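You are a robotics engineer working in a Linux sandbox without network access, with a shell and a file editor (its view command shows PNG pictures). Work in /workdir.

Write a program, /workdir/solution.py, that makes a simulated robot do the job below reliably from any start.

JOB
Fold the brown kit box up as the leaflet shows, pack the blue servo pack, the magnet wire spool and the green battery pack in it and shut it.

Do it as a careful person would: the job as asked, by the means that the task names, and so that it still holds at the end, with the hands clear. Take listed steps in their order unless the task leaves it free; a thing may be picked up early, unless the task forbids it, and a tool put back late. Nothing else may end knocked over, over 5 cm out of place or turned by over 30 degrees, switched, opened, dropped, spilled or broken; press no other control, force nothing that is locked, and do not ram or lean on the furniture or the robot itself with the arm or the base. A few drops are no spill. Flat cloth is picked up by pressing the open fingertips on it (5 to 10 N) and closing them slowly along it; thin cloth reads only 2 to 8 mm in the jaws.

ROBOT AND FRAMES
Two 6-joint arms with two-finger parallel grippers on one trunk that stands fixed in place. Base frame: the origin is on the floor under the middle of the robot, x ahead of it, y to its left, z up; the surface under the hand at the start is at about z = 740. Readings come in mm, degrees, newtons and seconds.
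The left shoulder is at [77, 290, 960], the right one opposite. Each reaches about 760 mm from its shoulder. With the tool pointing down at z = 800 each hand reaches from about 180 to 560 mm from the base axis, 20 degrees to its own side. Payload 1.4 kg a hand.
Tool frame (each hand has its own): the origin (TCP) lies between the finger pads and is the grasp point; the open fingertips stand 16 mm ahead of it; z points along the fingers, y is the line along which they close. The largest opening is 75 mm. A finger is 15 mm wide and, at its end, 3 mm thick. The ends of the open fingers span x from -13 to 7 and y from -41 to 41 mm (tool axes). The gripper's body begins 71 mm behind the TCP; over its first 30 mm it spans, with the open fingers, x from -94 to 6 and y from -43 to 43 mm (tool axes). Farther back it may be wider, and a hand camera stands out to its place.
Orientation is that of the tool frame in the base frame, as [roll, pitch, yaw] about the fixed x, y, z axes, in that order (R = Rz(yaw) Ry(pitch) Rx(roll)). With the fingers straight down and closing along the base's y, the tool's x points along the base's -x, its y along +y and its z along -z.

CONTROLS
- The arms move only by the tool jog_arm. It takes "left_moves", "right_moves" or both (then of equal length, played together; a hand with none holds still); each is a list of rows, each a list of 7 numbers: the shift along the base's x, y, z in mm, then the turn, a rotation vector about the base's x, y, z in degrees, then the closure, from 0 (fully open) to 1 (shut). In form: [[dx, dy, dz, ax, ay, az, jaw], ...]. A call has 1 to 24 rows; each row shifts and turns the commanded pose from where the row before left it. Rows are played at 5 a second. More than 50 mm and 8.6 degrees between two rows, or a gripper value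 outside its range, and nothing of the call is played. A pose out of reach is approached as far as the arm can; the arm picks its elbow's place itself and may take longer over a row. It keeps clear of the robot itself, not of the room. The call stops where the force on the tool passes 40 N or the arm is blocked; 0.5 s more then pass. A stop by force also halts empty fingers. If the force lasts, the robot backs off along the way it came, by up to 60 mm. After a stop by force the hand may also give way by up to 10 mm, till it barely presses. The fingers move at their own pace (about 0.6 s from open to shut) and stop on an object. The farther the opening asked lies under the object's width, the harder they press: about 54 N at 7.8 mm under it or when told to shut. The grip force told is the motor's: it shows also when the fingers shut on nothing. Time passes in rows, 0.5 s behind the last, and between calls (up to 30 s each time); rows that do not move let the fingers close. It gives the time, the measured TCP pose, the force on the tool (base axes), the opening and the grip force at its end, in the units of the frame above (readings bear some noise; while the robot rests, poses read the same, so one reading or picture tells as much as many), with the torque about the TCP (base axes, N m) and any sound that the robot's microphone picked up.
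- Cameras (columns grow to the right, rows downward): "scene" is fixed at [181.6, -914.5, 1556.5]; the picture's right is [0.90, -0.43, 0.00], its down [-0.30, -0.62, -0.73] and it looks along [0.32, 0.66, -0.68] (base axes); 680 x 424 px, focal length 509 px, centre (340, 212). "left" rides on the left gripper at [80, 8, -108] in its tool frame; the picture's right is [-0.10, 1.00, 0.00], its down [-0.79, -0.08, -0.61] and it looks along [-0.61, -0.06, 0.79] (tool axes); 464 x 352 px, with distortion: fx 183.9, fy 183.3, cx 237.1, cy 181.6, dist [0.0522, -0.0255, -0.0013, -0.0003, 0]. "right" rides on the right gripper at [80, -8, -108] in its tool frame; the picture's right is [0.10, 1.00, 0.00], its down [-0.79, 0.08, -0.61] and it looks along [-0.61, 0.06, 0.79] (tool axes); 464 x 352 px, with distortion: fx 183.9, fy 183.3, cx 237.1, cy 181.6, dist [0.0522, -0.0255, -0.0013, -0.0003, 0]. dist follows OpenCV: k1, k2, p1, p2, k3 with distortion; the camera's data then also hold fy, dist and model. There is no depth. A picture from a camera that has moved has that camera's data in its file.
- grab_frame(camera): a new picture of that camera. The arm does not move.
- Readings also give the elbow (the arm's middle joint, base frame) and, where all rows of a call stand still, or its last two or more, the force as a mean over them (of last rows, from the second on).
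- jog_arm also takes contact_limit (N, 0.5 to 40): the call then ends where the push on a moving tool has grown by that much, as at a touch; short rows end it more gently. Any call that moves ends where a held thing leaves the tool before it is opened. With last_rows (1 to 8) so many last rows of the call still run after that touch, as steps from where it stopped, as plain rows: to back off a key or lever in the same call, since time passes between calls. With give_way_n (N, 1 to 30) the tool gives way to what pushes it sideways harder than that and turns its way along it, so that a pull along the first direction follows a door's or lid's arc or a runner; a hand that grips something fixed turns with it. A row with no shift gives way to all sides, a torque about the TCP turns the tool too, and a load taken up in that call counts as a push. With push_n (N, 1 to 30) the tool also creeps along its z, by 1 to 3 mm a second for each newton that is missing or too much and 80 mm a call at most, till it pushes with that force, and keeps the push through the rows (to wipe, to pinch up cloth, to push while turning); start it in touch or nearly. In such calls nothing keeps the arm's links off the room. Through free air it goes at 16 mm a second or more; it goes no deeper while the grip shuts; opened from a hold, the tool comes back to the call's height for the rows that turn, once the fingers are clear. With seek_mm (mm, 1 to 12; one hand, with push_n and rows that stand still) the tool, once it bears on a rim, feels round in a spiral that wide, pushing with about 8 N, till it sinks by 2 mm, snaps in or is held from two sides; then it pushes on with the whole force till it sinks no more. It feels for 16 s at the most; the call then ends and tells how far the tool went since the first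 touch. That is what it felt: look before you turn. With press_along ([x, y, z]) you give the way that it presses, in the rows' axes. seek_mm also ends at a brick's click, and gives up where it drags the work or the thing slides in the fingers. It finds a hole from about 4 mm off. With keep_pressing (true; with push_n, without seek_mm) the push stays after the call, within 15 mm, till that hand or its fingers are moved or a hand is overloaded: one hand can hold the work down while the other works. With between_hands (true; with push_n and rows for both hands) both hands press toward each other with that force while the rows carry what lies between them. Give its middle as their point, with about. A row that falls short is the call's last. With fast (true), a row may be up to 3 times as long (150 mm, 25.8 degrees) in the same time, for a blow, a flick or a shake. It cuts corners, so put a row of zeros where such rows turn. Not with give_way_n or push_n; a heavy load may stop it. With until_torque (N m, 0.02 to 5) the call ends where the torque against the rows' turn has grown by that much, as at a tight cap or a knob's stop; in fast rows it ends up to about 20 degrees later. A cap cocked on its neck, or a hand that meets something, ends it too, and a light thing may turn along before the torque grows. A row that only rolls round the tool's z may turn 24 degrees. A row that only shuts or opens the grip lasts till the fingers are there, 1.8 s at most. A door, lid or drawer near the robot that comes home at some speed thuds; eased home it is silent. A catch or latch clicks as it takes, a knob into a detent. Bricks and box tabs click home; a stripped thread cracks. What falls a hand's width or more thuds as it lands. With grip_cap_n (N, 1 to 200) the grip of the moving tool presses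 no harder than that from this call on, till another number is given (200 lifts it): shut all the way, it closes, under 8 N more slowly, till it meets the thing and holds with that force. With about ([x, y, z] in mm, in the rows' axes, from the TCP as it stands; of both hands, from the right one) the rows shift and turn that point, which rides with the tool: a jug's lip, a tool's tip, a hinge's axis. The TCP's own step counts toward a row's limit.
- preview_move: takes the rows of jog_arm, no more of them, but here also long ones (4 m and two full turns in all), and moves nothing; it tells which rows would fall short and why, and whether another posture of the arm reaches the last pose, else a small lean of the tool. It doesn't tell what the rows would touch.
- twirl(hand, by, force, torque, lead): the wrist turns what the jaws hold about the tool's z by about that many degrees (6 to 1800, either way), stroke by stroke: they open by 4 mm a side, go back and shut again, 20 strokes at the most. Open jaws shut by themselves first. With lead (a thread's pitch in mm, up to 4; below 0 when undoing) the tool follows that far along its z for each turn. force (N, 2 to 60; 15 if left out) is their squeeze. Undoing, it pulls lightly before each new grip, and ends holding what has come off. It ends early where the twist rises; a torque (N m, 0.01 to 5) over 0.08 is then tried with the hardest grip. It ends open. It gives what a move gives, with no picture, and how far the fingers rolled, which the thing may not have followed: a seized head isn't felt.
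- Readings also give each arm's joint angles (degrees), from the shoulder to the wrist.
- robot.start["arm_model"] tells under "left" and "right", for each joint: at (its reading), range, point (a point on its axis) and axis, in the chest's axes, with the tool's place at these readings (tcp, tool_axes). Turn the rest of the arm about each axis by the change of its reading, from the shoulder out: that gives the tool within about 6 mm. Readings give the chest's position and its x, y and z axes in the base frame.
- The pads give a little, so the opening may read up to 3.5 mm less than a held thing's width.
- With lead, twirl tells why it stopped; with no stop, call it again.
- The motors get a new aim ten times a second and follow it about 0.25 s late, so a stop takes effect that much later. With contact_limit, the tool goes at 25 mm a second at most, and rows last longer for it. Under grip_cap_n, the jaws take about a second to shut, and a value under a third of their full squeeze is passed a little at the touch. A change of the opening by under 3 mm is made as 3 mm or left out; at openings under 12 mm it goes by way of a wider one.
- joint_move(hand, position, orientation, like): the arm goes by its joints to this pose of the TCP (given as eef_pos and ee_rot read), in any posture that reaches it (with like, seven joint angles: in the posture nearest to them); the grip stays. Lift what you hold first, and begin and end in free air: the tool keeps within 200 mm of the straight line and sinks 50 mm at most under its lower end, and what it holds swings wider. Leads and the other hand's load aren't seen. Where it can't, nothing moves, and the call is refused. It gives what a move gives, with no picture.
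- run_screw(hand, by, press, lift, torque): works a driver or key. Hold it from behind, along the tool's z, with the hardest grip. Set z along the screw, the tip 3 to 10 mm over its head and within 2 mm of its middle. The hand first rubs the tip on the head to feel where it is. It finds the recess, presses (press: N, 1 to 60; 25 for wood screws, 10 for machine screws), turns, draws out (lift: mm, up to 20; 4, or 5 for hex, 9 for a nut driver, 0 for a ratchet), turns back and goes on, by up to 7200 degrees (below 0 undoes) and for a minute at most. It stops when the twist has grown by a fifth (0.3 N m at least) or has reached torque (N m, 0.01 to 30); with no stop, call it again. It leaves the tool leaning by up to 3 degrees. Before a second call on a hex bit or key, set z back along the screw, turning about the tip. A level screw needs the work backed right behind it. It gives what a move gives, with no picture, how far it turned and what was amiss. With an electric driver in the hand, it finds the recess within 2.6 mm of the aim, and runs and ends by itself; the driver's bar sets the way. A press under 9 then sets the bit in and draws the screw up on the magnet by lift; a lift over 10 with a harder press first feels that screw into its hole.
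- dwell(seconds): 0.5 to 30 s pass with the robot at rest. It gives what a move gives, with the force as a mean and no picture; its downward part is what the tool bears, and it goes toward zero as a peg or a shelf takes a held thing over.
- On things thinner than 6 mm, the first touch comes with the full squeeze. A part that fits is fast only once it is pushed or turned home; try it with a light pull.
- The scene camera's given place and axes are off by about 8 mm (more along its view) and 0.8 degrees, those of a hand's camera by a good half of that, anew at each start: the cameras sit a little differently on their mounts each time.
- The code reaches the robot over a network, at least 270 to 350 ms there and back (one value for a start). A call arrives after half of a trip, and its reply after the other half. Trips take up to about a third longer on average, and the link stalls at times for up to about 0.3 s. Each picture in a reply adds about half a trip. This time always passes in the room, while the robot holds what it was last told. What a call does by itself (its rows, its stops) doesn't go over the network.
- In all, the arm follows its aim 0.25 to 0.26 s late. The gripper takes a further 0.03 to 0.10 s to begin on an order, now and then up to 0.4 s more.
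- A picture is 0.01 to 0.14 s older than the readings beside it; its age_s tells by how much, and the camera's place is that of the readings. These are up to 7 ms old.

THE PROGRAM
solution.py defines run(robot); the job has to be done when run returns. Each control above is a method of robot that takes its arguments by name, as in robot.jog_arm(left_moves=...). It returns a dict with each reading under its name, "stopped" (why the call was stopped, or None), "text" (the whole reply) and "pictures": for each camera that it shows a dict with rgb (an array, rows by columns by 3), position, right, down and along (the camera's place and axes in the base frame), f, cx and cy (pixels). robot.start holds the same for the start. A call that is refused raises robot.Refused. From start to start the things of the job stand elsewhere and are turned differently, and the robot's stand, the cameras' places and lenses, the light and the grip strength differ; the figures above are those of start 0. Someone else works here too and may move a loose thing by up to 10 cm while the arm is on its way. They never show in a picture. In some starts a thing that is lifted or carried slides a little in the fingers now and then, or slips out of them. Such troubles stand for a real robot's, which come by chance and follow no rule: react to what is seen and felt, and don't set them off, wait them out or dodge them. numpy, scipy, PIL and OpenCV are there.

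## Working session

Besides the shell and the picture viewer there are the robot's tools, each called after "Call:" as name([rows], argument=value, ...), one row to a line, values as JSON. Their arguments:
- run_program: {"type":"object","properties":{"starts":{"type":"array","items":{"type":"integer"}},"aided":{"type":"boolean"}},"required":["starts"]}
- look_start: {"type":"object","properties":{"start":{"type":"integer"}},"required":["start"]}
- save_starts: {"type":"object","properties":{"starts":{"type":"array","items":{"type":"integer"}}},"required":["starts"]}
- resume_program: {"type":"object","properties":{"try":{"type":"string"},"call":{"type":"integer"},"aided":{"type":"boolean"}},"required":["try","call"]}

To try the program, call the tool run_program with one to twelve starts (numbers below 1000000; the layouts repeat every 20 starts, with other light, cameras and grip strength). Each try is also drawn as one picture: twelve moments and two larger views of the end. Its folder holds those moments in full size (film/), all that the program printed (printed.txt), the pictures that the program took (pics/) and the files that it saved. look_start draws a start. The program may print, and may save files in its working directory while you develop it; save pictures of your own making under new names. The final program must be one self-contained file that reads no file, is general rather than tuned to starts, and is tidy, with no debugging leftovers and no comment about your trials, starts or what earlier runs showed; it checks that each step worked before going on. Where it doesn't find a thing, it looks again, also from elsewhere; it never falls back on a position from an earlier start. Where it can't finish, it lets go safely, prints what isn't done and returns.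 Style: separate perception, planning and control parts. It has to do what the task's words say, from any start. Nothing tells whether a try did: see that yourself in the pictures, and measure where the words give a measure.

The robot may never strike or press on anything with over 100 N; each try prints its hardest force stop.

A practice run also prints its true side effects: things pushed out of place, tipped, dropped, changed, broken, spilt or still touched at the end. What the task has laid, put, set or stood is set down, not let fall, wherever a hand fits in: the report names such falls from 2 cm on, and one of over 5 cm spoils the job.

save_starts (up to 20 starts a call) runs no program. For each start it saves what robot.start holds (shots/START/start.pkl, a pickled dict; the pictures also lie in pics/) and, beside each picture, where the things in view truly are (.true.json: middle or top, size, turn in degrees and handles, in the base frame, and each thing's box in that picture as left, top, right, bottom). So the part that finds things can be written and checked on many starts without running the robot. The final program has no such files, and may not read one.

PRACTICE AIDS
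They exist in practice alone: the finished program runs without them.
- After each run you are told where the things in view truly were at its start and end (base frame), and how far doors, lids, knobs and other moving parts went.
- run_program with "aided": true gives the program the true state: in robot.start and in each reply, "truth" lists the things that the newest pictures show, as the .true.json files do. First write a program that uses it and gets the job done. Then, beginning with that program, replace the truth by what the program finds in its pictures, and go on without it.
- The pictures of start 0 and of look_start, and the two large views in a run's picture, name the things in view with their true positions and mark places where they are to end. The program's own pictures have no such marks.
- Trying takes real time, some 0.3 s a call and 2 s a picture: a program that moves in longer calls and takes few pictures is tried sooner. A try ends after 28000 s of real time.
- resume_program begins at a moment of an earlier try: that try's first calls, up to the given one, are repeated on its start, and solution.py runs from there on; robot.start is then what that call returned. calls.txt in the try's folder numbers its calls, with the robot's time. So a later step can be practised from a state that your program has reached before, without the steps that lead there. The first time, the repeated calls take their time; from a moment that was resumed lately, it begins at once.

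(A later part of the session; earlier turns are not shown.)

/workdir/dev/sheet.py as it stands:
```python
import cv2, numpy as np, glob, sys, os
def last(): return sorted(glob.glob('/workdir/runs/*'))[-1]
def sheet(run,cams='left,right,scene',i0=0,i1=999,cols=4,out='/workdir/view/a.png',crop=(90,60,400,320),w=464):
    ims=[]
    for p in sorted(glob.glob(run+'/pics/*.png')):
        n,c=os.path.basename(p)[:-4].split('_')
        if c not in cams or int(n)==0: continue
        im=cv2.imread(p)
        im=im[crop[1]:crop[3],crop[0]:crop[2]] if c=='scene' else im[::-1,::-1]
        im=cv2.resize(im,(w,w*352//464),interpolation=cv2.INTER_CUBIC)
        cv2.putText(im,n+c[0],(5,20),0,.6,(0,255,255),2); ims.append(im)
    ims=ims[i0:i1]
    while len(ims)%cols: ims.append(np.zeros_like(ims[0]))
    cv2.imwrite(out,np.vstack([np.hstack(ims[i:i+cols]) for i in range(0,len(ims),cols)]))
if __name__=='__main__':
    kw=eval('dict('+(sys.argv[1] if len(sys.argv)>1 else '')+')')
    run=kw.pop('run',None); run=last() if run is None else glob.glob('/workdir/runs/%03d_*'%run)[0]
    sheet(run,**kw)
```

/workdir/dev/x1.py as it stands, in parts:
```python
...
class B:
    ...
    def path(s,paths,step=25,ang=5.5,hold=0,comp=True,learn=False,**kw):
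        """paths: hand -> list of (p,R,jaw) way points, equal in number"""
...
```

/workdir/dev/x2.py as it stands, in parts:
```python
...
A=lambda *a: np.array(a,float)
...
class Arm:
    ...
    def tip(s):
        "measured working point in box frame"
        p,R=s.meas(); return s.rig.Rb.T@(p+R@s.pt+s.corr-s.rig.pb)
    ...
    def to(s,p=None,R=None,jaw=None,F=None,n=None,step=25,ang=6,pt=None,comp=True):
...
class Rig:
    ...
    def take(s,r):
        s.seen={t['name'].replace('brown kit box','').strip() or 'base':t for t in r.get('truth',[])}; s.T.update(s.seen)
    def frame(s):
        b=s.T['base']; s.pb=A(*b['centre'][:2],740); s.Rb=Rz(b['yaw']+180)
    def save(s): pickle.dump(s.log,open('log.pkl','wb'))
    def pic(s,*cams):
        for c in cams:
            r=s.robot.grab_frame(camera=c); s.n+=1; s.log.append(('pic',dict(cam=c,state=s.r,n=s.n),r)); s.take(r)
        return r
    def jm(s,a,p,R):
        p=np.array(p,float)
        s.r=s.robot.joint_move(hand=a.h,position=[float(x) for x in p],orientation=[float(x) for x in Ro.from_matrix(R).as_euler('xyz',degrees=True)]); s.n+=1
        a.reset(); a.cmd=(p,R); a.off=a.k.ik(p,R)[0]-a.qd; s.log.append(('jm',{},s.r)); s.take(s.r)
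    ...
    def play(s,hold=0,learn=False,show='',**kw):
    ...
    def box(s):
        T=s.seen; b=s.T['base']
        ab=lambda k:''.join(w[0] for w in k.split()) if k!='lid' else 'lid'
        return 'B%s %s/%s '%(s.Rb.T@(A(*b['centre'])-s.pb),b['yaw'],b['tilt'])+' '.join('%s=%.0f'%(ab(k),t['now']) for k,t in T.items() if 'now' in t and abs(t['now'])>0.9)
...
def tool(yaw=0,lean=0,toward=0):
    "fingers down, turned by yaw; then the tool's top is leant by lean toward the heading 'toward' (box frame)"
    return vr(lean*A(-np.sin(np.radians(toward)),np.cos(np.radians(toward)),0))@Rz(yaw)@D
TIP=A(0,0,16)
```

Call:
run_program(starts=[15,3], aided=true)

```text
start 15: the program ran to its end; ended at 108 s after 62 calls; force stops 0; side effects: none; picture: runs/009_start15/film.png
truly, at the start (base frame, mm): brown kit box middle [370.0, 62.0, 741.0], turned -179.0 degrees; blue servo pack middle [599.0, 108.0, 752.0], turned 80.0 degrees; brown kit box inside top [370.0, 60.0, 743.0], turned -179.0 degrees; magnet wire spool middle [598.0, -19.0, 751.0], turned 16.0 degrees; green battery pack middle [564.0, -115.0, 751.0], turned -117.0 degrees; brown kit box right lid wing middle [276.0, -137.0, 741.0], turned to 0.0 degrees (shut 90.0, open 0.0); brown kit box right front ear middle [259.0, 160.0, 741.0], turned to -0.0 degrees (shut 90.0, open 0.0); brown kit box front wall middle [368.0, 161.0, 741.0], turned to -0.0 degrees (shut 90.0, open 0.0); brown kit box lid middle [374.0, -132.0, 741.0], turned to 0.0 degrees (shut 90.0, open 0.0); brown kit box wall top middle [367.0, 189.0, 741.0], turned to -0.0 degrees (shut 90.0, open 0.0); brown kit box right side middle [261.0, 59.0, 741.0], turned to -0.0 degrees (shut 90.0, open 0.0);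 brown kit box right back ear middle [264.0, -39.0, 741.0], turned to 0.0 degrees (shut 90.0, open 0.0); brown kit box inner wall middle [367.0, 216.0, 741.0], turned to 0.0 degrees (shut 90.0, open 0.0); brown kit box back wall middle [372.0, -38.0, 741.0], turned to -0.0 degrees (shut 90.0, open 0.0); brown kit box lid flap middle [376.0, -221.0, 741.0], turned to 0.0 degrees (shut 90.0, open 0.0); brown kit box left lid wing middle [472.0, -133.0, 741.0], turned to 0.0 degrees (shut 90.0, open 0.0)
truly, at the end (base frame, mm): brown kit box middle [370.0, 62.0, 741.0], turned -179.0 degrees; blue servo pack middle [599.0, 108.0, 752.0], turned 80.0 degrees; brown kit box inside top [370.0, 60.0, 743.0], turned -179.0 degrees; magnet wire spool middle [598.0, -19.0, 751.0], turned 16.0 degrees; green battery pack middle [564.0, -115.0, 751.0], turned -117.0 degrees; folded blue t-shirt middle [396.0, -350.0, 771.0], turned -89.0 degrees; red t-shirt middle [345.0, 402.0, 775.0], its own corners (two of the hem, then the upper outer ends) [[300.0, 396.0, 743.0], [340.0, 389.0, 741.0], [391.0, 329.0, 741.0], [325.0, 503.0, 741.0]], the middle of its top edge [399.0, 416.0, 747.0], 20% lying open; folded blue t-shirt middle [399.0, -346.0, 750.0], turned -91.0 degrees; brown kit box lid flap middle [376.0, -221.0, 741.0], turned to 0.0 degrees (shut 90.0, open 0.0); brown kit box inner wall middle [367.0, 216.0, 741.0], turned to 0.0 degrees (shut 90.0, open 0.0); brown kit box wall top middle [367.0, 189.0, 741.0], turned to -0.0 degrees (shut 90.0, open 0.0); brown kit box front wall middle [368.0, 161.0, 741.0], turned to -0.0 degrees (shut 90.0, open 0.0); brown kit box right front ear middle [259.0, 160.0, 741.0], turned to -0.0 degrees (shut 90.0, open 0.0);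 brown kit box lid middle [374.0, -132.0, 741.0], turned to 0.0 degrees (shut 90.0, open 0.0); brown kit box right lid wing middle [276.0, -137.0, 741.0], turned to 0.0 degrees (shut 90.0, open 0.0); brown kit box left front ear middle [476.0, 164.0, 741.0], turned to -0.0 degrees (shut 90.0, open 0.0)
truly, parts that move: brown kit box right lid wing turns from 90 (shut) to 0 (open) degrees: 0 at the start, 0 to 0 on the way, 0 at the end; brown kit box right front ear turns from 90 (shut) to 0 (open) degrees: -0 at the start, -0 to -0 on the way, -0 at the end; brown kit box front wall turns from 90 (shut) to 0 (open) degrees: -0 at the start, -0 to -0 on the way, -0 at the end; brown kit box lid turns from 90 (shut) to 0 (open) degrees: 0 at the start, 0 to 0 on the way, 0 at the end; brown kit box wall top turns from 90 (shut) to 0 (open) degrees: -0 at the start, -0 to -0 on the way, -0 at the end; brown kit box right side turns from 90 (shut) to 0 (open) degrees: -0 at the start, -0 to -0 on the way, -0 at the end; brown kit box right back ear turns from 90 (shut) to 0 (open) degrees: 0 at the start, 0 to 0 on the way, 0 at the end; brown kit box inner wall turns from 90 (shut) to 0 (open) degrees: 0 at the start, 0 to 0 on the way, 0 at the end
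4 c l g[ -7.2 118.1  65.9] e[ 1.6 -2.6 -2.5] F[-4.   1.8  0.3] w0.0 B[0. 0. 1.] -179.0/0 
6 c l g[ 68.6 -11.8 110.5] e[-1.2  3.2 -2.1] F[ 3.7 -1.9 -0.4] B[0. 0. 1.] -179.0/0 
8 c l g[-50.9  79.2  83.4] e[-4.4  3.3 -1.8] F[0.3 0.5 0.6] w0.0 B[0. 0. 1.] -179.0/0 
10 c l g[-81.2 -47.  132.5] e[ 2.  -2.3  3. ] F[ 1.6 -4.3 -0.9] B[0. 0. 1.] -179.0/0 
12 c l g[100.8  63.9 109.5] e[-1.7  5.   1.4] F[-3.6  3.2 -0.7] w0.0 B[0. 0. 1.] -179.0/0 
14 c l g[ -6.1 -82.2 118.6] e[-0.  -2.5  0.1] F[-3.3  3.2  0.2] B[0. 0. 1.] -179.0/0 
16 c l g[-120.5   16.9  100.5] e[ 0.6 -1.9  2.3] F[ 1.6 -3.1 -2.4] w0.0 B[0. 0. 1.] -179.0/0 
18 c l g[ 12.3 -47.6 142.4] e[-0.5 -0.8 -1.8] F[-3.   3.5 -0.6] B[0. 0. 1.] -179.0/0 
20 c l g[-94.5  86.7 125.2] e[-2.6  1.3  1.1] F[ 2.6 -2.9 -0.9] w0.0 B[0. 0. 1.] -179.0/0 
22 c l g[-84.1 -90.4 144.1] e[ 2.4  0.  -0.8] F[-0.4  1.   1.9] B[0. 0. 1.] -179.0/0 
24 c l g[ -64.2 -108.3  121. ] e[-1.7 -0.3 -1.6] F[-0.1  0.   2.1] w0.0 B[0. 0. 1.] -179.0/0 
26 c l g[-78.3  43.4 138.6] e[ 0.6  0.6 -0.6] F[ 0.9 -1.6  0.9] B[0. 0. 1.] -179.0/0 
28 c l g[ 84.7  -8.5 114.8] e[-1.2  0.7 -2. ] F[-0.1  0.4  3.1] w0.0 B[0. 0. 1.] -179.0/0 
30 c l g[ 68.4 102.5 122.6] e[ 0.5  0.5 -0.3] F[ 0.1 -0.4  1.8] B[0. 0. 1.] -179.0/0 
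33 c r g[ 69.5  34.9 140.8] e[-3.   2.2 -0.7] F[-5.1 -6.2 -2.2] w0.0 B[0. 0. 1.] -179.0/0 
35 c r g[35.9  7.1 93.6] e[ 0.7 -1.4 -6.2] F[ 3.4  4.6 -1.4] B[0. 0. 1.] -179.0/0 
37 c r g[-104.6 -102.    91.8] e[ 2.7 -0.3  2.6] F[ 3.   2.6 -1.2] w0.0 B[0. 0. 1.] -179.0/0 
39 c r g[  78.2 -101.7  139.1] e[0.5 0.1 1.8] F[-3.2 -2.8  0.8] B[0. 0. 1.] -179.0/0 
41 c r g[109.1  -8.4  78.3] e[-1.2 -0.2  0.8] F[-3.7 -3.9  1.3] w0.0 B[0. 0. 1.] -179.0/0 
43 c r g[37.5 19.1 91.4] e[-0.3 -1.  -4.1] F[ 5.   4.  -0.9] B[0. 0. 1.] -179.0/0 
45 c r g[  10.8 -151.5  129.9] e[ 3.  -0.6  5.2] F[3.4 2.3 0.9] w0.0 B[0. 0. 1.] -179.0/0 
47 c r g[-103.7    1.2   81.2] e[-4.3 -0.1 -0.1] F[-0.4 -1.2  0. ] B[0. 0. 1.] -179.0/0 
49 c r g[ 103.2 -135.9  137. ] e[ 3.  -4.  -1.4] F[-5.3 -2.6 -0.5] w0.0 B[0. 0. 1.] -179.0/0 
51 c r g[ 35.5 -70.1  58.5] e[-3.  -1.  -2.7] F[ 0.2 -0.1  1.8] B[0. 0. 1.] -179.0/0 
53 c r g[  -8.5 -138.4   82.5] e[-0.8 -0.1 -2.5] F[ 4.5  1.6 -1.8] w0.0 B[0. 0. 1.] -179.0/0 
55 c r g[-84.9 -44.2  75.5] e[-0.6  1.  -0.8] F[ 2.4  3.3 -0.7] B[0. 0. 1.] -179.0/0 
57 c r g[  20.1 -116.5  107.4] e[-3.5 -0.  -0.1] F[ 3.4  2.8 -0.5] w0.0 B[0. 0. 1.] -179.0/0 
59 c r g[ -81.7 -187.2  133.4] e[2.7 0.9 5.1] F[2.5 2.3 0.3] B[0. 0. 1.] -179.0/0

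start 3: the program ran to its end; ended at 105 s after 62 calls; force stops 0; side effects: none; picture: runs/009_start3/film.png
truly, at the start (base frame, mm): brown kit box middle [342.0, 32.0, 741.0], turned 155.0 degrees; blue servo pack middle [526.0, 123.0, 752.0], turned 157.0 degrees; brown kit box inside top [341.0, 31.0, 743.0], turned 155.0 degrees; magnet wire spool middle [520.0, -8.0, 751.0], turned -102.0 degrees; green battery pack middle [545.0, -137.0, 751.0], turned -77.0 degrees; brown kit box back wall middle [300.0, -58.0, 741.0], turned to -0.0 degrees (shut 90.0, open 0.0); brown kit box lid middle [261.0, -143.0, 741.0], turned to 0.0 degrees (shut 90.0, open 0.0); brown kit box left back ear middle [399.0, -103.0, 741.0], turned to 0.0 degrees (shut 90.0, open 0.0); brown kit box left lid wing middle [349.0, -187.0, 741.0], turned to 0.0 degrees (shut 90.0, open 0.0); brown kit box right back ear middle [202.0, -12.0, 741.0], turned to 0.0 degrees (shut 90.0, open 0.0); brown kit box right lid wing middle [171.0, -105.0, 741.0], turned to 0.0 degrees (shut 90.0, open 0.0); brown kit box left side middle [441.0, -13.0, 741.0], turned to -0.0 degrees (shut 90.0, open 0.0); brown kit box lid flap middle [224.0, -224.0, 741.0], turned to 0.0 degrees (shut 90.0, open 0.0); brown kit box right front ear middle [286.0, 169.0, 741.0], turned to -0.0 degrees (shut 90.0, open 0.0); brown kit box right side middle [243.0, 78.0, 741.0], turned to -0.0 degrees (shut 90.0, open 0.0); brown kit box front wall middle [384.0, 123.0, 741.0], turned to -0.0 degrees (shut 90.0, open 0.0)
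truly, at the end (base frame, mm): brown kit box middle [342.0, 32.0, 741.0], turned 155.0 degrees; blue servo pack middle [526.0, 123.0, 752.0], turned 157.0 degrees; brown kit box inside top [341.0, 31.0, 743.0], turned 155.0 degrees; magnet wire spool middle [520.0, -8.0, 751.0], turned -102.0 degrees; green battery pack middle [545.0, -137.0, 751.0], turned -77.0 degrees; brown kit box lid flap middle [224.0, -224.0, 741.0], turned to 0.0 degrees (shut 90.0, open 0.0); red t-shirt middle [295.0, 352.0, 775.0], its own corners (two of the hem, then the upper outer ends) [[249.0, 346.0, 743.0], [290.0, 339.0, 741.0], [341.0, 279.0, 741.0], [275.0, 453.0, 741.0]], the middle of its top edge [349.0, 366.0, 747.0], 21% lying open; brown kit box inner wall middle [407.0, 173.0, 741.0], turned to 0.0 degrees (shut 90.0, open 0.0); brown kit box wall top middle [395.0, 148.0, 741.0], turned to -0.0 degrees (shut 90.0, open 0.0); green t-shirt middle [553.0, 364.0, 775.0], its own corners (two of the hem, then the upper outer ends) [[598.0, 370.0, 743.0], [558.0, 377.0, 741.0], [507.0, 437.0, 741.0], [573.0, 263.0, 741.0]], the middle of its top edge [499.0, 350.0, 747.0], 20% lying open; brown kit box front wall middle [384.0, 123.0, 741.0], turned to -0.0 degrees (shut 90.0, open 0.0); brown kit box lid middle [261.0, -143.0, 741.0], turned to 0.0 degrees (shut 90.0, open 0.0); brown kit box right lid wing middle [171.0, -105.0, 741.0], turned to 0.0 degrees (shut 90.0, open 0.0); folded blue t-shirt middle [346.0, -400.0, 771.0], turned -89.0 degrees; brown kit box left lid wing middle [349.0, -187.0, 741.0], turned to 0.0 degrees (shut 90.0, open 0.0); folded blue t-shirt middle [349.0, -396.0, 750.0], turned -91.0 degrees
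truly, parts that move: brown kit box back wall turns from 90 (shut) to 0 (open) degrees: -0 at the start, -0 to -0 on the way, -0 at the end; brown kit box lid turns from 90 (shut) to 0 (open) degrees: 0 at the start, 0 to 0 on the way, 0 at the end; brown kit box left back ear turns from 90 (shut) to 0 (open) degrees: 0 at the start, 0 to 0 on the way, 0 at the end; brown kit box left lid wing turns from 90 (shut) to 0 (open) degrees: 0 at the start, 0 to 0 on the way, 0 at the end; brown kit box right back ear turns from 90 (shut) to 0 (open) degrees: 0 at the start, 0 to 0 on the way, 0 at the end; brown kit box right lid wing turns from 90 (shut) to 0 (open) degrees: 0 at the start, 0 to 0 on the way, 0 at the end; brown kit box left side turns from 90 (shut) to 0 (open) degrees: -0 at the start, -0 to -0 on the way, -0 at the end; brown kit box lid flap turns from 90 (shut) to 0 (open) degrees: 0 at the start, 0 to 0 on the way, 0 at the end
] e[ 2.5 -0.8  4.3] F[ 3.6 -2.8 -1.4] B[0. 0. 1.] 155.0/0 
12 c l g[100.8  63.9 109.5] e[-0.4  0.3 -0.8] F[-4.4  1.1 -0.4] w0.0 B[0. 0. 1.] 155.0/0 
14 c l g[ -6.1 -82.2 118.6] e[-2.5  0.1 -3.7] F[-0.7  0.7 -2.3] B[0. 0. 1.] 155.0/0 
16 NOTE [('left hand out of reach, approached as far as the arm can', "row 5 (row 5: the arm would meet the robot's body; short by 17.0 mm and 3.0 degrees)")]
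16 c l g[-120.5   16.9  100.5] e[  7.8 -10.6  -0.9] F[ 1.6 -2.7 -0.7] w0.0 B[0. 0. 1.] 155.0/0 
18 c l g[ 12.3 -47.6 142.4] e[ 13.8 -10.8   6.8] F[-3.9  1.5 -0.6] B[0. 0. 1.] 155.0/0 
20 c l g[-94.5  86.7 125.2] e[-2.8 -2.7 -2.7] F[ 2.8 -0.7 -0.5] w0.0 B[0. 0. 1.] 155.0/0 
22 c l g[-84.1 -90.4 144.1] e[ 5.9 -0.5 -6.8] F[2.3 0.5 1.1] B[0. 0. 1.] 155.0/0 
24 c l g[ -64.2 -108.3  121. ] e[ 1.8 -1.7  3.4] F[1.1 1.  1.4] w0.0 B[0. 0. 1.] 155.0/0 
26 c l g[-78.3  43.4 138.6] e[-3.9  3.8  3.3] F[ 3.2 -1.5 -1.3] B[0. 0. 1.] 155.0/0 
28 c l g[ 84.7  -8.5 114.8] e[-10.5   3.8  -4.9] F[-0.4 -0.4  2. ] w0.0 B[0. 0. 1.] 155.0/0 
30 c l g[ 68.4 102.5 122.6] e[-5.6 -5.9 -4.8] F[-4.6 -1.9  0.5] B[0. 0. 1.] 155.0/0 
33 c r g[ 69.5  34.9 140.8] e[-3.5 -1.  -1.8] F[-2.2 -6.4 -0.8] w0.0 B[0. 0. 1.] 155.0/0 
35 c r g[35.9  7.1 93.6] e[ 0.1  0.4 -1.7] F[0.3 1.2 1.4] B[0. 0. 1.] 155.0/0 
37 c r g[-104.6 -102.    91.8] e[ 1.9 -0.4  1.3] F[ 1.1  3.1 -0.5] w0.0 B[0. 0. 1.] 155.0/0 
39 c r g[  78.2 -101.7  139.1] e[ 1.9  0.7 -0.7] F[-1.1 -2.9 -0.2] B[0. 0. 1.] 155.0/0 
41 c r g[109.1  -8.4  78.3] e[-0.7  0.1  1.3] F[-1.3 -7.1  0.5] w0.0 B[0. 0. 1.] 155.0/0 
43 c r g[37.5 19.1 91.4] e[-1.4 -0.4 -3.3] F[ 0.9  4.3 -0.2] B[0. 0. 1.] 155.0/0 
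45 c r g[  10.8 -151.5  129.9] e[-0.3  1.1  3.5] F[ 1.1  3.5 -0.1] w0.0 B[0. 0. 1.] 155.0/0 
47 c r g[-103.7    1.2   81.2] e[-2.2 -0.4  0.1] F[ 0.6 -4.9  0.4] B[0. 0. 1.] 155.0/0 
49 c r g[ 103.2 -135.9  137. ] e[ 4.2 -0.7  1.2] F[ 0.  -0.3 -2.8] w0.0 B[0. 0. 1.] 155.0/0 
51 c r g[ 35.5 -70.1  58.5] e[ 1.  -3.  -1.9] F[-0.7 -3.9  0.9] B[0. 0. 1.] 155.0/0 
53 c r g[  -8.5 -138.4   82.5] e[-1.3  0.9  1. ] F[ 1.2  2.7 -1.2] w0.0 B[0. 0. 1.] 155.0/0 
55 c r g[101.6 -46.4  82.5] e[-0.1 -0.2  0.7] F[-3.4 -7.2  0.5] B[0. 0. 1.] 155.0/0 
57 c r g[-84.9 -44.2  75.5] e[-3.2 -0.9 -3.1] F[ 0.1  4.9 -0.8] w0.0 B[0. 0. 1.] 155.0/0 
59 c r g[  20.1 -116.5  107.4] e[ 1.1 -1.5  1.2] F[-0.1  2.2 -0.4] B[0. 0. 1.] 155.0/0 
61 NOTE [('right hand out of reach, approached as far as the arm can', "row 19 (row 19: the arm would meet the robot's body; short by 3.0 mm and 1.0 degrees)")]
```

```bash
cd /workdir; sed -i "s#glob.glob('/workdir/runs/%03d_\*'%run)\[0\]#glob.glob('/workdir/runs/%03d_*'%run if isinstance(run,int) else '/workdir/runs/'+run)[0]#" dev/sheet.py; python3 dev/sheet.py "cols=6,w=310,run='009_start15',cams='left,right',i1=24"
```

```text
(no output)
```

View /workdir/view/a.png

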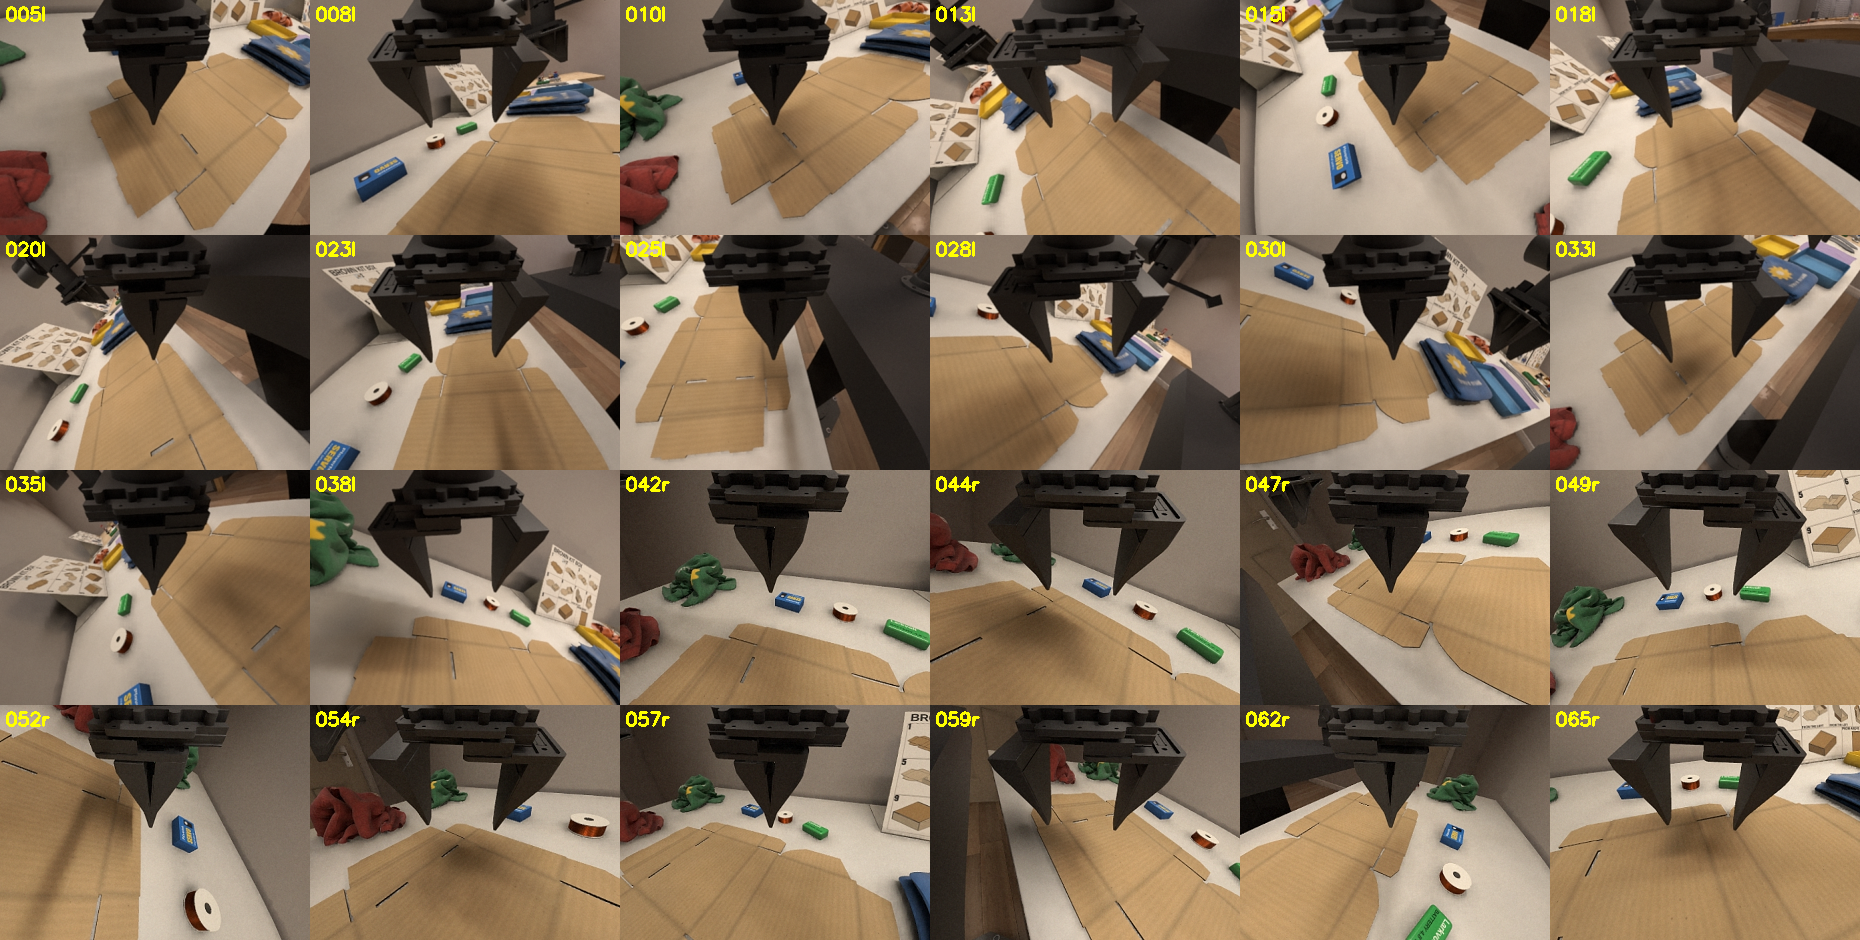

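```bash
cd /workdir; cat >> dev/x2.py <<'EOF'
def start(robot):
    sys.stdout=open('out.txt','w',buffering=1)
    return Rig(robot)
def c(a): return np.cos(np.radians(a))
def sn(a): return np.sin(np.radians(a))
EOF
cat > solution.py <<'EOF'
import sys; sys.path.insert(0,'/workdir/dev')
from x2 import *
def run(robot):
    g=start(robot); L,R=g.arms
    try:
        g.jm(L,[310,300,920],D); g.jm(R,[330,-300,900],D)
        g.pic('scene'); g.frame()
        L.to(A(40,50,25),tool(0,25,90),1,pt=TIP)
        R.to(A(-145,-20,30),tool(90,15,180),0,pt=A(0,37.5,16))
        g.play(learn=True,show='above'); g.pic('right')
        L.to(A(40,50,3),step=8).to(F=A(0,0,-18))
        R.to(A(-145,-20,0),step=8).to(F=A(0,0,-4))
        g.play(hold=1,show='down')
        R.to(A(-133,-20,0),n=3).to(F=A(8,0,-2),n=2); g.play(hold=1,show='edge')
        for z in (4,8,12):
            R.to(A(-133+z*z/99,-20,z),F=A(8,0,0),n=2); g.play(hold=1,show='lift')
        g.pic('right')
        def P(th,r=35): return A(-84-r*c(th)-1.5*sn(th),-20,1.5+r*sn(th)-1.5*c(th))
        R.to(P(20,42),F=A(0,0,0),n=3); g.play(hold=1,show='under')
        last=20
        for th in (45,90,120,150):
            for t in np.linspace(last,th,4)[1:]: R.to(P(t),n=2); g.play(hold=1,show='fold %d'%t)
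            g.pic('right')
            back=max(10,th-75)
            for t in np.linspace(th,back,5)[1:]: R.to(P(t),n=2); g.play(hold=1,show='  back %d'%t)
            last=back
        g.pic('right','scene')
        g.robot.dwell(seconds=20); g.take(g.robot.dwell(seconds=1)); print(g.box())
    finally: g.save()
EOF
```

```text
(no output)
```

Call:
run_program(starts=[15], aided=true)

```text
start 15: the program ran to its end; ended at 86 s after 48 calls; force stops 0; side effects: kit box is still touched; picture: runs/010_start15/film.png
truly, at the start (base frame, mm): brown kit box middle [370.0, 62.0, 741.0], turned -179.0 degrees; blue servo pack middle [599.0, 108.0, 752.0], turned 80.0 degrees; brown kit box inside top [370.0, 60.0, 743.0], turned -179.0 degrees; magnet wire spool middle [598.0, -19.0, 751.0], turned 16.0 degrees; green battery pack middle [564.0, -115.0, 751.0], turned -117.0 degrees; brown kit box right lid wing middle [276.0, -137.0, 741.0], turned to 0.0 degrees (shut 90.0, open 0.0); brown kit box right front ear middle [259.0, 160.0, 741.0], turned to -0.0 degrees (shut 90.0, open 0.0); brown kit box front wall middle [368.0, 161.0, 741.0], turned to -0.0 degrees (shut 90.0, open 0.0); brown kit box lid middle [374.0, -132.0, 741.0], turned to 0.0 degrees (shut 90.0, open 0.0); brown kit box wall top middle [367.0, 189.0, 741.0], turned to -0.0 degrees (shut 90.0, open 0.0); brown kit box right side middle [261.0, 59.0, 741.0], turned to -0.0 degrees (shut 90.0, open 0.0); brown kit box right back ear middle [264.0, -39.0, 741.0], turned to 0.0 degrees (shut 90.0, open 0.0); brown kit box inner wall middle [367.0, 216.0, 741.0], turned to 0.0 degrees (shut 90.0, open 0.0); brown kit box back wall middle [372.0, -38.0, 741.0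], turned to -0.0 degrees (shut 90.0, open 0.0); brown kit box lid flap middle [376.0, -221.0, 741.0], turned to 0.0 degrees (shut 90.0, open 0.0); brown kit box left lid wing middle [472.0, -133.0, 741.0], turned to 0.0 degrees (shut 90.0, open 0.0)
truly, at the end (base frame, mm): brown kit box middle [371.0, 61.0, 741.0], turned -178.0 degrees; blue servo pack middle [599.0, 108.0, 752.0], turned 80.0 degrees; brown kit box inside top [371.0, 59.0, 743.0], turned -178.0 degrees; magnet wire spool middle [598.0, -19.0, 751.0], turned 16.0 degrees; green battery pack middle [564.0, -115.0, 751.0], turned -117.0 degrees; brown kit box front wall middle [368.0, 160.0, 742.0], turned to 0.1 degrees (shut 90.0, open 0.0); brown kit box right side middle [262.0, 57.0, 742.0], turned to 0.0 degrees (shut 90.0, open 0.0); brown kit box wall top middle [367.0, 188.0, 742.0], turned to -0.0 degrees (shut 90.0, open 0.0); brown kit box left front ear middle [477.0, 164.0, 742.0], turned to 0.0 degrees (shut 90.0, open 0.0); brown kit box left side middle [480.0, 64.0, 742.0], turned to 0.1 degrees (shut 90.0, open 0.0); brown kit box right back ear middle [266.0, -41.0, 742.0], turned to 0.0 degrees (shut 90.0, open 0.0); brown kit box inner wall middle [366.0, 215.0, 742.0], turned to -0.0 degrees (shut 90.0, open 0.0); brown kit box back wall middle [374.0, -39.0, 742.0], turned to 0.0 degrees (shut 90.0, open 0.0); brown kit box right front ear middle [260.0, 158.0, 742.0], turned to 0.1 degrees (shut 90.0, open 0.0); brown kit box left back ear middle [482.0, -35.0, 742.0], turned to 0.0 degrees (shut 90.0, open 0.0); brown kit box right lid wing middle [279.0, -139.0, 742.0], turned to -0.0 degrees (shut 90.0, open 0.0)
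truly, parts that move: brown kit box right lid wing turns from 90 (shut) to 0 (open) degrees: 0 at the start, 0 to 0 on the way, -0 at the end; brown kit box right front ear turns from 90 (shut) to 0 (open) degrees: -0 at the start, -0 to 0.1 on the way, 0.1 at the end; brown kit box front wall turns from 90 (shut) to 0 (open) degrees: -0 at the start, -0 to 0.1 on the way, 0.1 at the end; brown kit box lid turns from 90 (shut) to 0 (open) degrees: 0 at the start, 0 to 0 on the way, -0 at the end; brown kit box wall top turns from 90 (shut) to 0 (open) degrees: -0 at the start, -0 to -0 on the way, -0 at the end; brown kit box right side turns from 90 (shut) to 0 (open) degrees: -0 at the start, -0 to 3.2 on the way, 0 at the end; brown kit box right back ear turns from 90 (shut) to 0 (open) degrees: 0 at the start, 0 to 0.1 on the way, 0 at the end; brown kit box inner wall turns from 90 (shut) to 0 (open) degrees: 0 at the start, 0 to 0 on the way, -0 at the end
```

```bash
cd /workdir; cat $(ls -d runs/*|tail -1)/out.txt
```

```text
4 above l g[40. 50. 25.] e[-0.1 -0.9 -1.6] F[-3.7  1.7  0.9] w0.0 r g[-145.  -20.   30.] e[-3.3  2.8 -0.9] F[-1.5 -5.5  0.5] B[0. 0. 1.] -179.0/0 
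6 down l g[40. 50.  3.] e[-5.1  1.7 -3.3] F[ 1.   1.8 21.6] w0.0 r g[-145.  -20.    0.] e[-4.4 -2.5  4.8] F[-1.5  3.1 13.1] B[0. 0. 1.] -179.0/0 
7 edge r g[-133.  -20.    0.] e[ 5.  -3.9  5. ] F[-8. -5.  4.] B[ 1. -1.  1.] -179.0/0 
8 lift r g[-132.8  -20.     4. ] e[ 5.3 -3.7  2. ] F[-5.1  0.3 -2.8] B[ 1. -1.  1.] -179.0/0 
9 lift r g[-132.4  -20.     8. ] e[ 5.  -3.8 -1.6] F[-4.8 -0.7 -3. ] B[ 1. -1.  1.] -178.0/0 
10 lift r g[-131.5  -20.    12. ] e[ 4.9 -3.9 -3.2] F[-5.   0.1 -4.7] B[ 1. -1.  1.] -178.0/0 rs=3
12 under r g[-124.   -20.    14.5] e[-1.8 -1.9 -1.9] F[-2.4 -1.8 -1. ] B[ 1. -1.  1.] -178.0/0 
13 fold 28 r g[-115.5  -20.    16.8] e[-0.8 -0.7 -0.7] F[-1.9 -3.4 -0.1] B[ 1. -1.  1.] -178.0/0 
14 fold 36 r g[-113.   -20.    21.2] e[-2.6 -2.9 -3.7] F[-1.1 -1.3 -2.1] B[ 1. -1.  1.] -178.0/0 
15 fold 45 r g[-109.8  -20.    25.2] e[-2.5 -0.8 -3.6] F[-0.1 -0.1 -2.2] B[ 1. -1.  1.] -178.0/0 
17   back 36 r g[-113.1  -20.    21. ] e[-2.2 -3.  -3.7] F[ 2.   3.1 -0.5] B[ 1. -1.  1.] -178.0/0 
18   back 27 r g[-115.7  -20.    16.3] e[-1.1 -3.2 -2.8] F[ 0.5 -0.2  2.1] B[ 1. -1.  1.] -178.0/0 
19   back 18 r g[-117.6  -20.    11.3] e[-0.9 -2.9 -2.1] F[-0.5  0.1  2.4] B[ 1. -1.  1.] -178.0/0 
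20   back 10 r g[-118.7  -20.     6.1] e[ 0.2 -2.5  1.6] F[1.2 0.8 3.6] B[ 1. -1.  1.] -178.0/0 
21 fold 36 r g[-113.   -20.    21.2] e[ 0.4 -0.7 -1.4] F[-0.4  0.1 -2.8] B[ 1. -1.  1.] -178.0/0 
22 fold 63 r g[-101.   -20.    32.1] e[ 1.4 -0.6 -2.1] F[ 0.   1.3 -2.2] B[ 1. -1.  1.] -178.0/0 
23 fold 90 r g[-85.5 -20.   36.5] e[ 1.9 -1.   0.5] F[-2.5 -4.7  0.3] B[ 1. -1.  1.] -178.0/0 
25   back 71 r g[-96.7 -20.   34.2] e[ 0.5 -4.5 -3.7] F[ 2.2  4.8 -0.6] B[ 1. -1.  1.] -178.0/0 
26   back 52 r g[-106.5  -20.    28.4] e[-0.1 -3.9 -3.6] F[ 1.7  5.  -1.4] B[ 1. -1.  1.] -178.0/0 
27   back 33 r g[-113.9  -20.    19.7] e[ 2.8 -2.7  0.1] F[1.  0.7 1.9] B[ 1. -1.  1.] -178.0/0 
28   back 15 r g[-118.2  -20.     9.1] e[ 0.2 -5.2 -1. ] F[-0.1  0.7  2.3] B[ 1. -1.  1.] -178.0/0 
29 fold 50 r g[-107.6  -20.    27.3] e[ 2.3 -1.3 -0.8] F[-0.  -0.9 -2. ] B[ 1. -1.  1.] -178.0/0 
30 fold 85 r g[-88.5 -20.   36.2] e[ 2.3 -1.3  0.3] F[-3.5 -4.5  1.1] B[ 1. -1.  1.] -178.0/0 
31 fold 120 r g[-67.8 -20.   32.6] e[ 1.3 -1.9 -0. ] F[-3.1 -4.8  0.8] B[ 1. -1.  1.] -178.0/0 
33   back 101 r g[-78.6 -20.   36.1] e[-0.4 -3.9 -4.9] F[ 3.   4.1 -1. ] B[ 1. -1.  1.] -178.0/0 
34   back 82 r g[-90.1 -20.   36. ] e[-0.4 -4.9 -4.4] F[ 2.8  4.5 -0.9] B[ 1. -1.  1.] -178.0/0 
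35   back 63 r g[-100.8  -20.    32.2] e[-0.6 -4.3 -3.5] F[ 2.3  5.3 -1.9] B[ 1. -1.  1.] -178.0/0 
36   back 45 r g[-109.8  -20.    25.2] e[ 0.5 -2.7 -2.3] F[ 2.2  3.9 -1.5] B[ 1. -1.  1.] -178.0/0 
37 fold 80 r g[-91.6 -20.   35.7] e[ 0.5 -2.4 -0.8] F[-1.6 -4.8  0.4] B[ 1. -1.  1.] -178.0/0 
38 fold 115 r g[-70.6 -20.   33.9] e[ 1.6 -2.5 -0.7] F[-3.2 -5.4  0.7] B[ 1. -1.  1.] -178.0/0 
39 fold 150 r g[-54.4 -20.   20.3] e[ 1.6 -2.  -0.4] F[-3.3 -4.8  0.8] B[ 1. -1.  1.] -178.0/0 
41   back 131 r g[-62.1 -20.   28.8] e[-0.1 -4.3 -3.7] F[ 4.7  5.3 -1.3] B[ 1. -1.  1.] -178.0/0 
42   back 112 r g[-72.  -20.   34.4] e[-0.6 -4.6 -3.8] F[ 3.6  4.7 -1.5] B[ 1. -1.  1.] -178.0/0 
43   back 93 r g[-83.2 -20.   36.5] e[ 0.1 -4.3 -4.2] F[ 2.7  6.1 -0.5] B[ 1. -1.  1.] -178.0/0 
44   back 75 r g[-94.5 -20.   34.9] e[ 0.7 -3.9 -4.8] F[ 3.7  5.3 -1.1] B[ 1. -1.  1.] -178.0/0 
B[ 1. -1.  1.] -178.0/0 
```

```bash
cd /workdir; python3 dev/sheet.py "cols=2,w=700,cams='right',i1=2"
```

```text
(no output)
```

View /workdir/view/a.png

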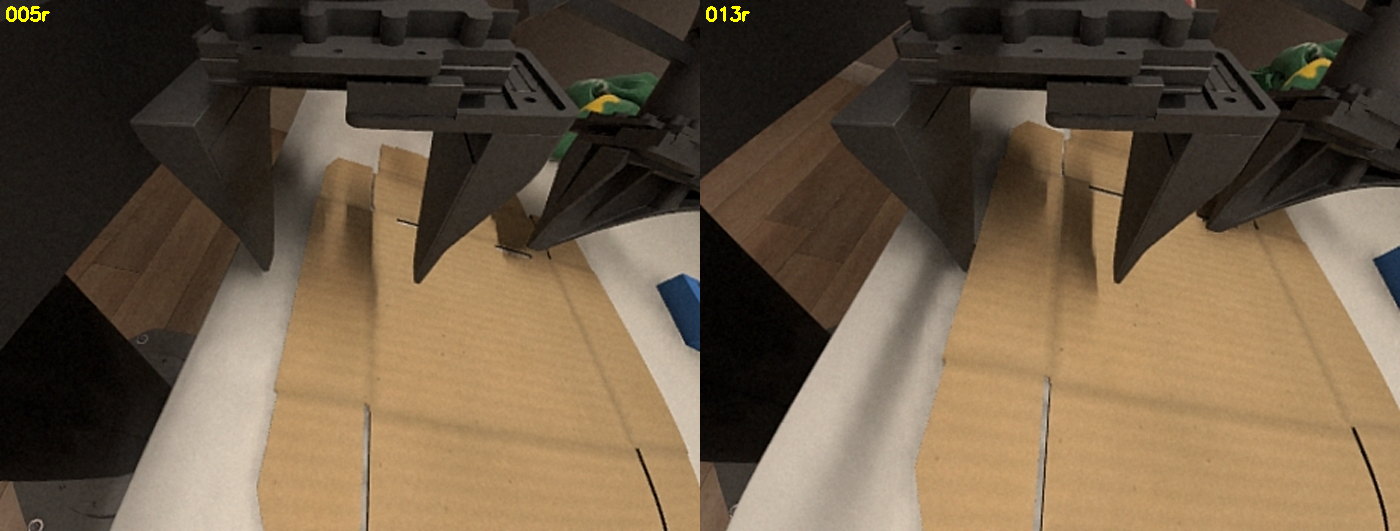

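```bash
cd /workdir; cat > solution.py <<'EOF'
import sys; sys.path.insert(0,'/workdir/dev')
from x2 import *
def run(robot):
    g=start(robot); L,R=g.arms
    try:
        g.jm(L,[310,300,920],D); g.jm(R,[330,-300,900],D)
        g.pic('scene'); g.frame()
        L.to(A(40,50,25),tool(0,25,90),1,pt=TIP)
        R.to(A(-145,-20,30),tool(90,15,180),0,pt=A(0,37.5,16))
        g.play(learn=True,show='above'); g.pic('right')
        L.to(A(40,50,3),step=8).to(F=A(0,0,-18))
        R.to(A(-145,-20,3),step=8).to(F=A(0,0,-4))
        g.play(hold=1,show='down')
        R.to(A(-133,-20,3),n=3).to(F=A(9,0,-2),n=2); g.play(hold=1,show='edge')
        t0=R.tip(); R.corr=R.corr+g.Rb@(A(-133.4,-20,0)-t0)*[1,0,1]
        def P(th,r=35): return A(-84-r*c(th)-1.5*sn(th),-20,r*sn(th)+1.5-1.5*c(th))
        def Fq(th,fr,ft): return A(fr*c(th)+ft*sn(th),0,-fr*sn(th)+ft*c(th))
        for th in (5,10,15,20,25,30):
            R.to(P(th,49.4),F=Fq(th,9,2),n=2); g.play(hold=1,show='lift %d'%th)
        g.pic('right')
        R.to(P(35,35),F=Fq(35,3,2),n=3); g.play(hold=1,show='under')
        R.to(F=A(0,0,0),n=1)
        last=35
        for th in (60,90,120,150):
            for t in np.linspace(last,th,3)[1:]: R.to(P(t),n=2); g.play(hold=1,show='fold %d'%t)
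            g.pic('right')
            back=max(10,th-75)
            for t in np.linspace(th,back,5)[1:]: R.to(P(t),n=2); g.play(hold=1,show='  back %d'%t)
            last=back
        g.pic('right','scene')
        g.robot.dwell(seconds=20); g.take(g.robot.dwell(seconds=1)); print(g.box())
    finally: g.save()
EOF
```

```text
(no output)
```

Call:
run_program(starts=[15], aided=true)

```text
start 15: the program ran to its end; ended at 85 s after 47 calls; force stops 0; side effects: kit box is still touched; picture: runs/011_start15/film.png
truly, at the start (base frame, mm): brown kit box middle [370.0, 62.0, 741.0], turned -179.0 degrees; blue servo pack middle [599.0, 108.0, 752.0], turned 80.0 degrees; brown kit box inside top [370.0, 60.0, 743.0], turned -179.0 degrees; magnet wire spool middle [598.0, -19.0, 751.0], turned 16.0 degrees; green battery pack middle [564.0, -115.0, 751.0], turned -117.0 degrees; brown kit box right lid wing middle [276.0, -137.0, 741.0], turned to 0.0 degrees (shut 90.0, open 0.0); brown kit box right front ear middle [259.0, 160.0, 741.0], turned to -0.0 degrees (shut 90.0, open 0.0); brown kit box front wall middle [368.0, 161.0, 741.0], turned to -0.0 degrees (shut 90.0, open 0.0); brown kit box lid middle [374.0, -132.0, 741.0], turned to 0.0 degrees (shut 90.0, open 0.0); brown kit box wall top middle [367.0, 189.0, 741.0], turned to -0.0 degrees (shut 90.0, open 0.0); brown kit box right side middle [261.0, 59.0, 741.0], turned to -0.0 degrees (shut 90.0, open 0.0); brown kit box right back ear middle [264.0, -39.0, 741.0], turned to 0.0 degrees (shut 90.0, open 0.0); brown kit box inner wall middle [367.0, 216.0, 741.0], turned to 0.0 degrees (shut 90.0, open 0.0); brown kit box back wall middle [372.0, -38.0, 741.0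], turned to -0.0 degrees (shut 90.0, open 0.0); brown kit box lid flap middle [376.0, -221.0, 741.0], turned to 0.0 degrees (shut 90.0, open 0.0); brown kit box left lid wing middle [472.0, -133.0, 741.0], turned to 0.0 degrees (shut 90.0, open 0.0)
truly, at the end (base frame, mm): brown kit box middle [375.0, 58.0, 741.0], turned -176.0 degrees; blue servo pack middle [599.0, 108.0, 752.0], turned 80.0 degrees; brown kit box inside top [375.0, 57.0, 743.0], turned -176.0 degrees; magnet wire spool middle [598.0, -19.0, 751.0], turned 16.0 degrees; green battery pack middle [564.0, -115.0, 751.0], turned -117.0 degrees; brown kit box front wall middle [368.0, 157.0, 742.0], turned to 0.1 degrees (shut 90.0, open 0.0); brown kit box right side middle [266.0, 51.0, 742.0], turned to 0.0 degrees (shut 90.0, open 0.0); brown kit box wall top middle [366.0, 185.0, 742.0], turned to -0.0 degrees (shut 90.0, open 0.0); brown kit box left front ear middle [476.0, 166.0, 742.0], turned to 0.1 degrees (shut 90.0, open 0.0); brown kit box left side middle [483.0, 66.0, 742.0], turned to 0.1 degrees (shut 90.0, open 0.0); brown kit box inner wall middle [364.0, 213.0, 742.0], turned to -0.0 degrees (shut 90.0, open 0.0); brown kit box right back ear middle [273.0, -48.0, 742.0], turned to 0.1 degrees (shut 90.0, open 0.0); brown kit box back wall middle [381.0, -41.0, 742.0], turned to 0.0 degrees (shut 90.0, open 0.0); brown kit box right front ear middle [260.0, 151.0, 742.0], turned to 0.0 degrees (shut 90.0, open 0.0); brown kit box left back ear middle [490.0, -33.0, 742.0], turned to 0.0 degrees (shut 90.0, open 0.0); brown kit box right lid wing middle [290.0, -144.0, 742.0], turned to -0.0 degrees (shut 90.0, open 0.0)
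truly, parts that move: brown kit box right lid wing turns from 90 (shut) to 0 (open) degrees: 0 at the start, 0 to 0 on the way, -0 at the end; brown kit box right front ear turns from 90 (shut) to 0 (open) degrees: -0 at the start, -0 to -0 on the way, 0 at the end; brown kit box front wall turns from 90 (shut) to 0 (open) degrees: -0 at the start, -0 to 0.1 on the way, 0.1 at the end; brown kit box lid turns from 90 (shut) to 0 (open) degrees: 0 at the start, 0 to 0 on the way, -0 at the end; brown kit box wall top turns from 90 (shut) to 0 (open) degrees: -0 at the start, -0 to -0 on the way, -0 at the end; brown kit box right side turns from 90 (shut) to 0 (open) degrees: -0 at the start, -0 to 8.1 on the way, 0 at the end; brown kit box right back ear turns from 90 (shut) to 0 (open) degrees: 0 at the start, 0 to 0.1 on the way, 0.1 at the end; brown kit box inner wall turns from 90 (shut) to 0 (open) degrees: 0 at the start, 0 to 0 on the way, -0 at the end
```

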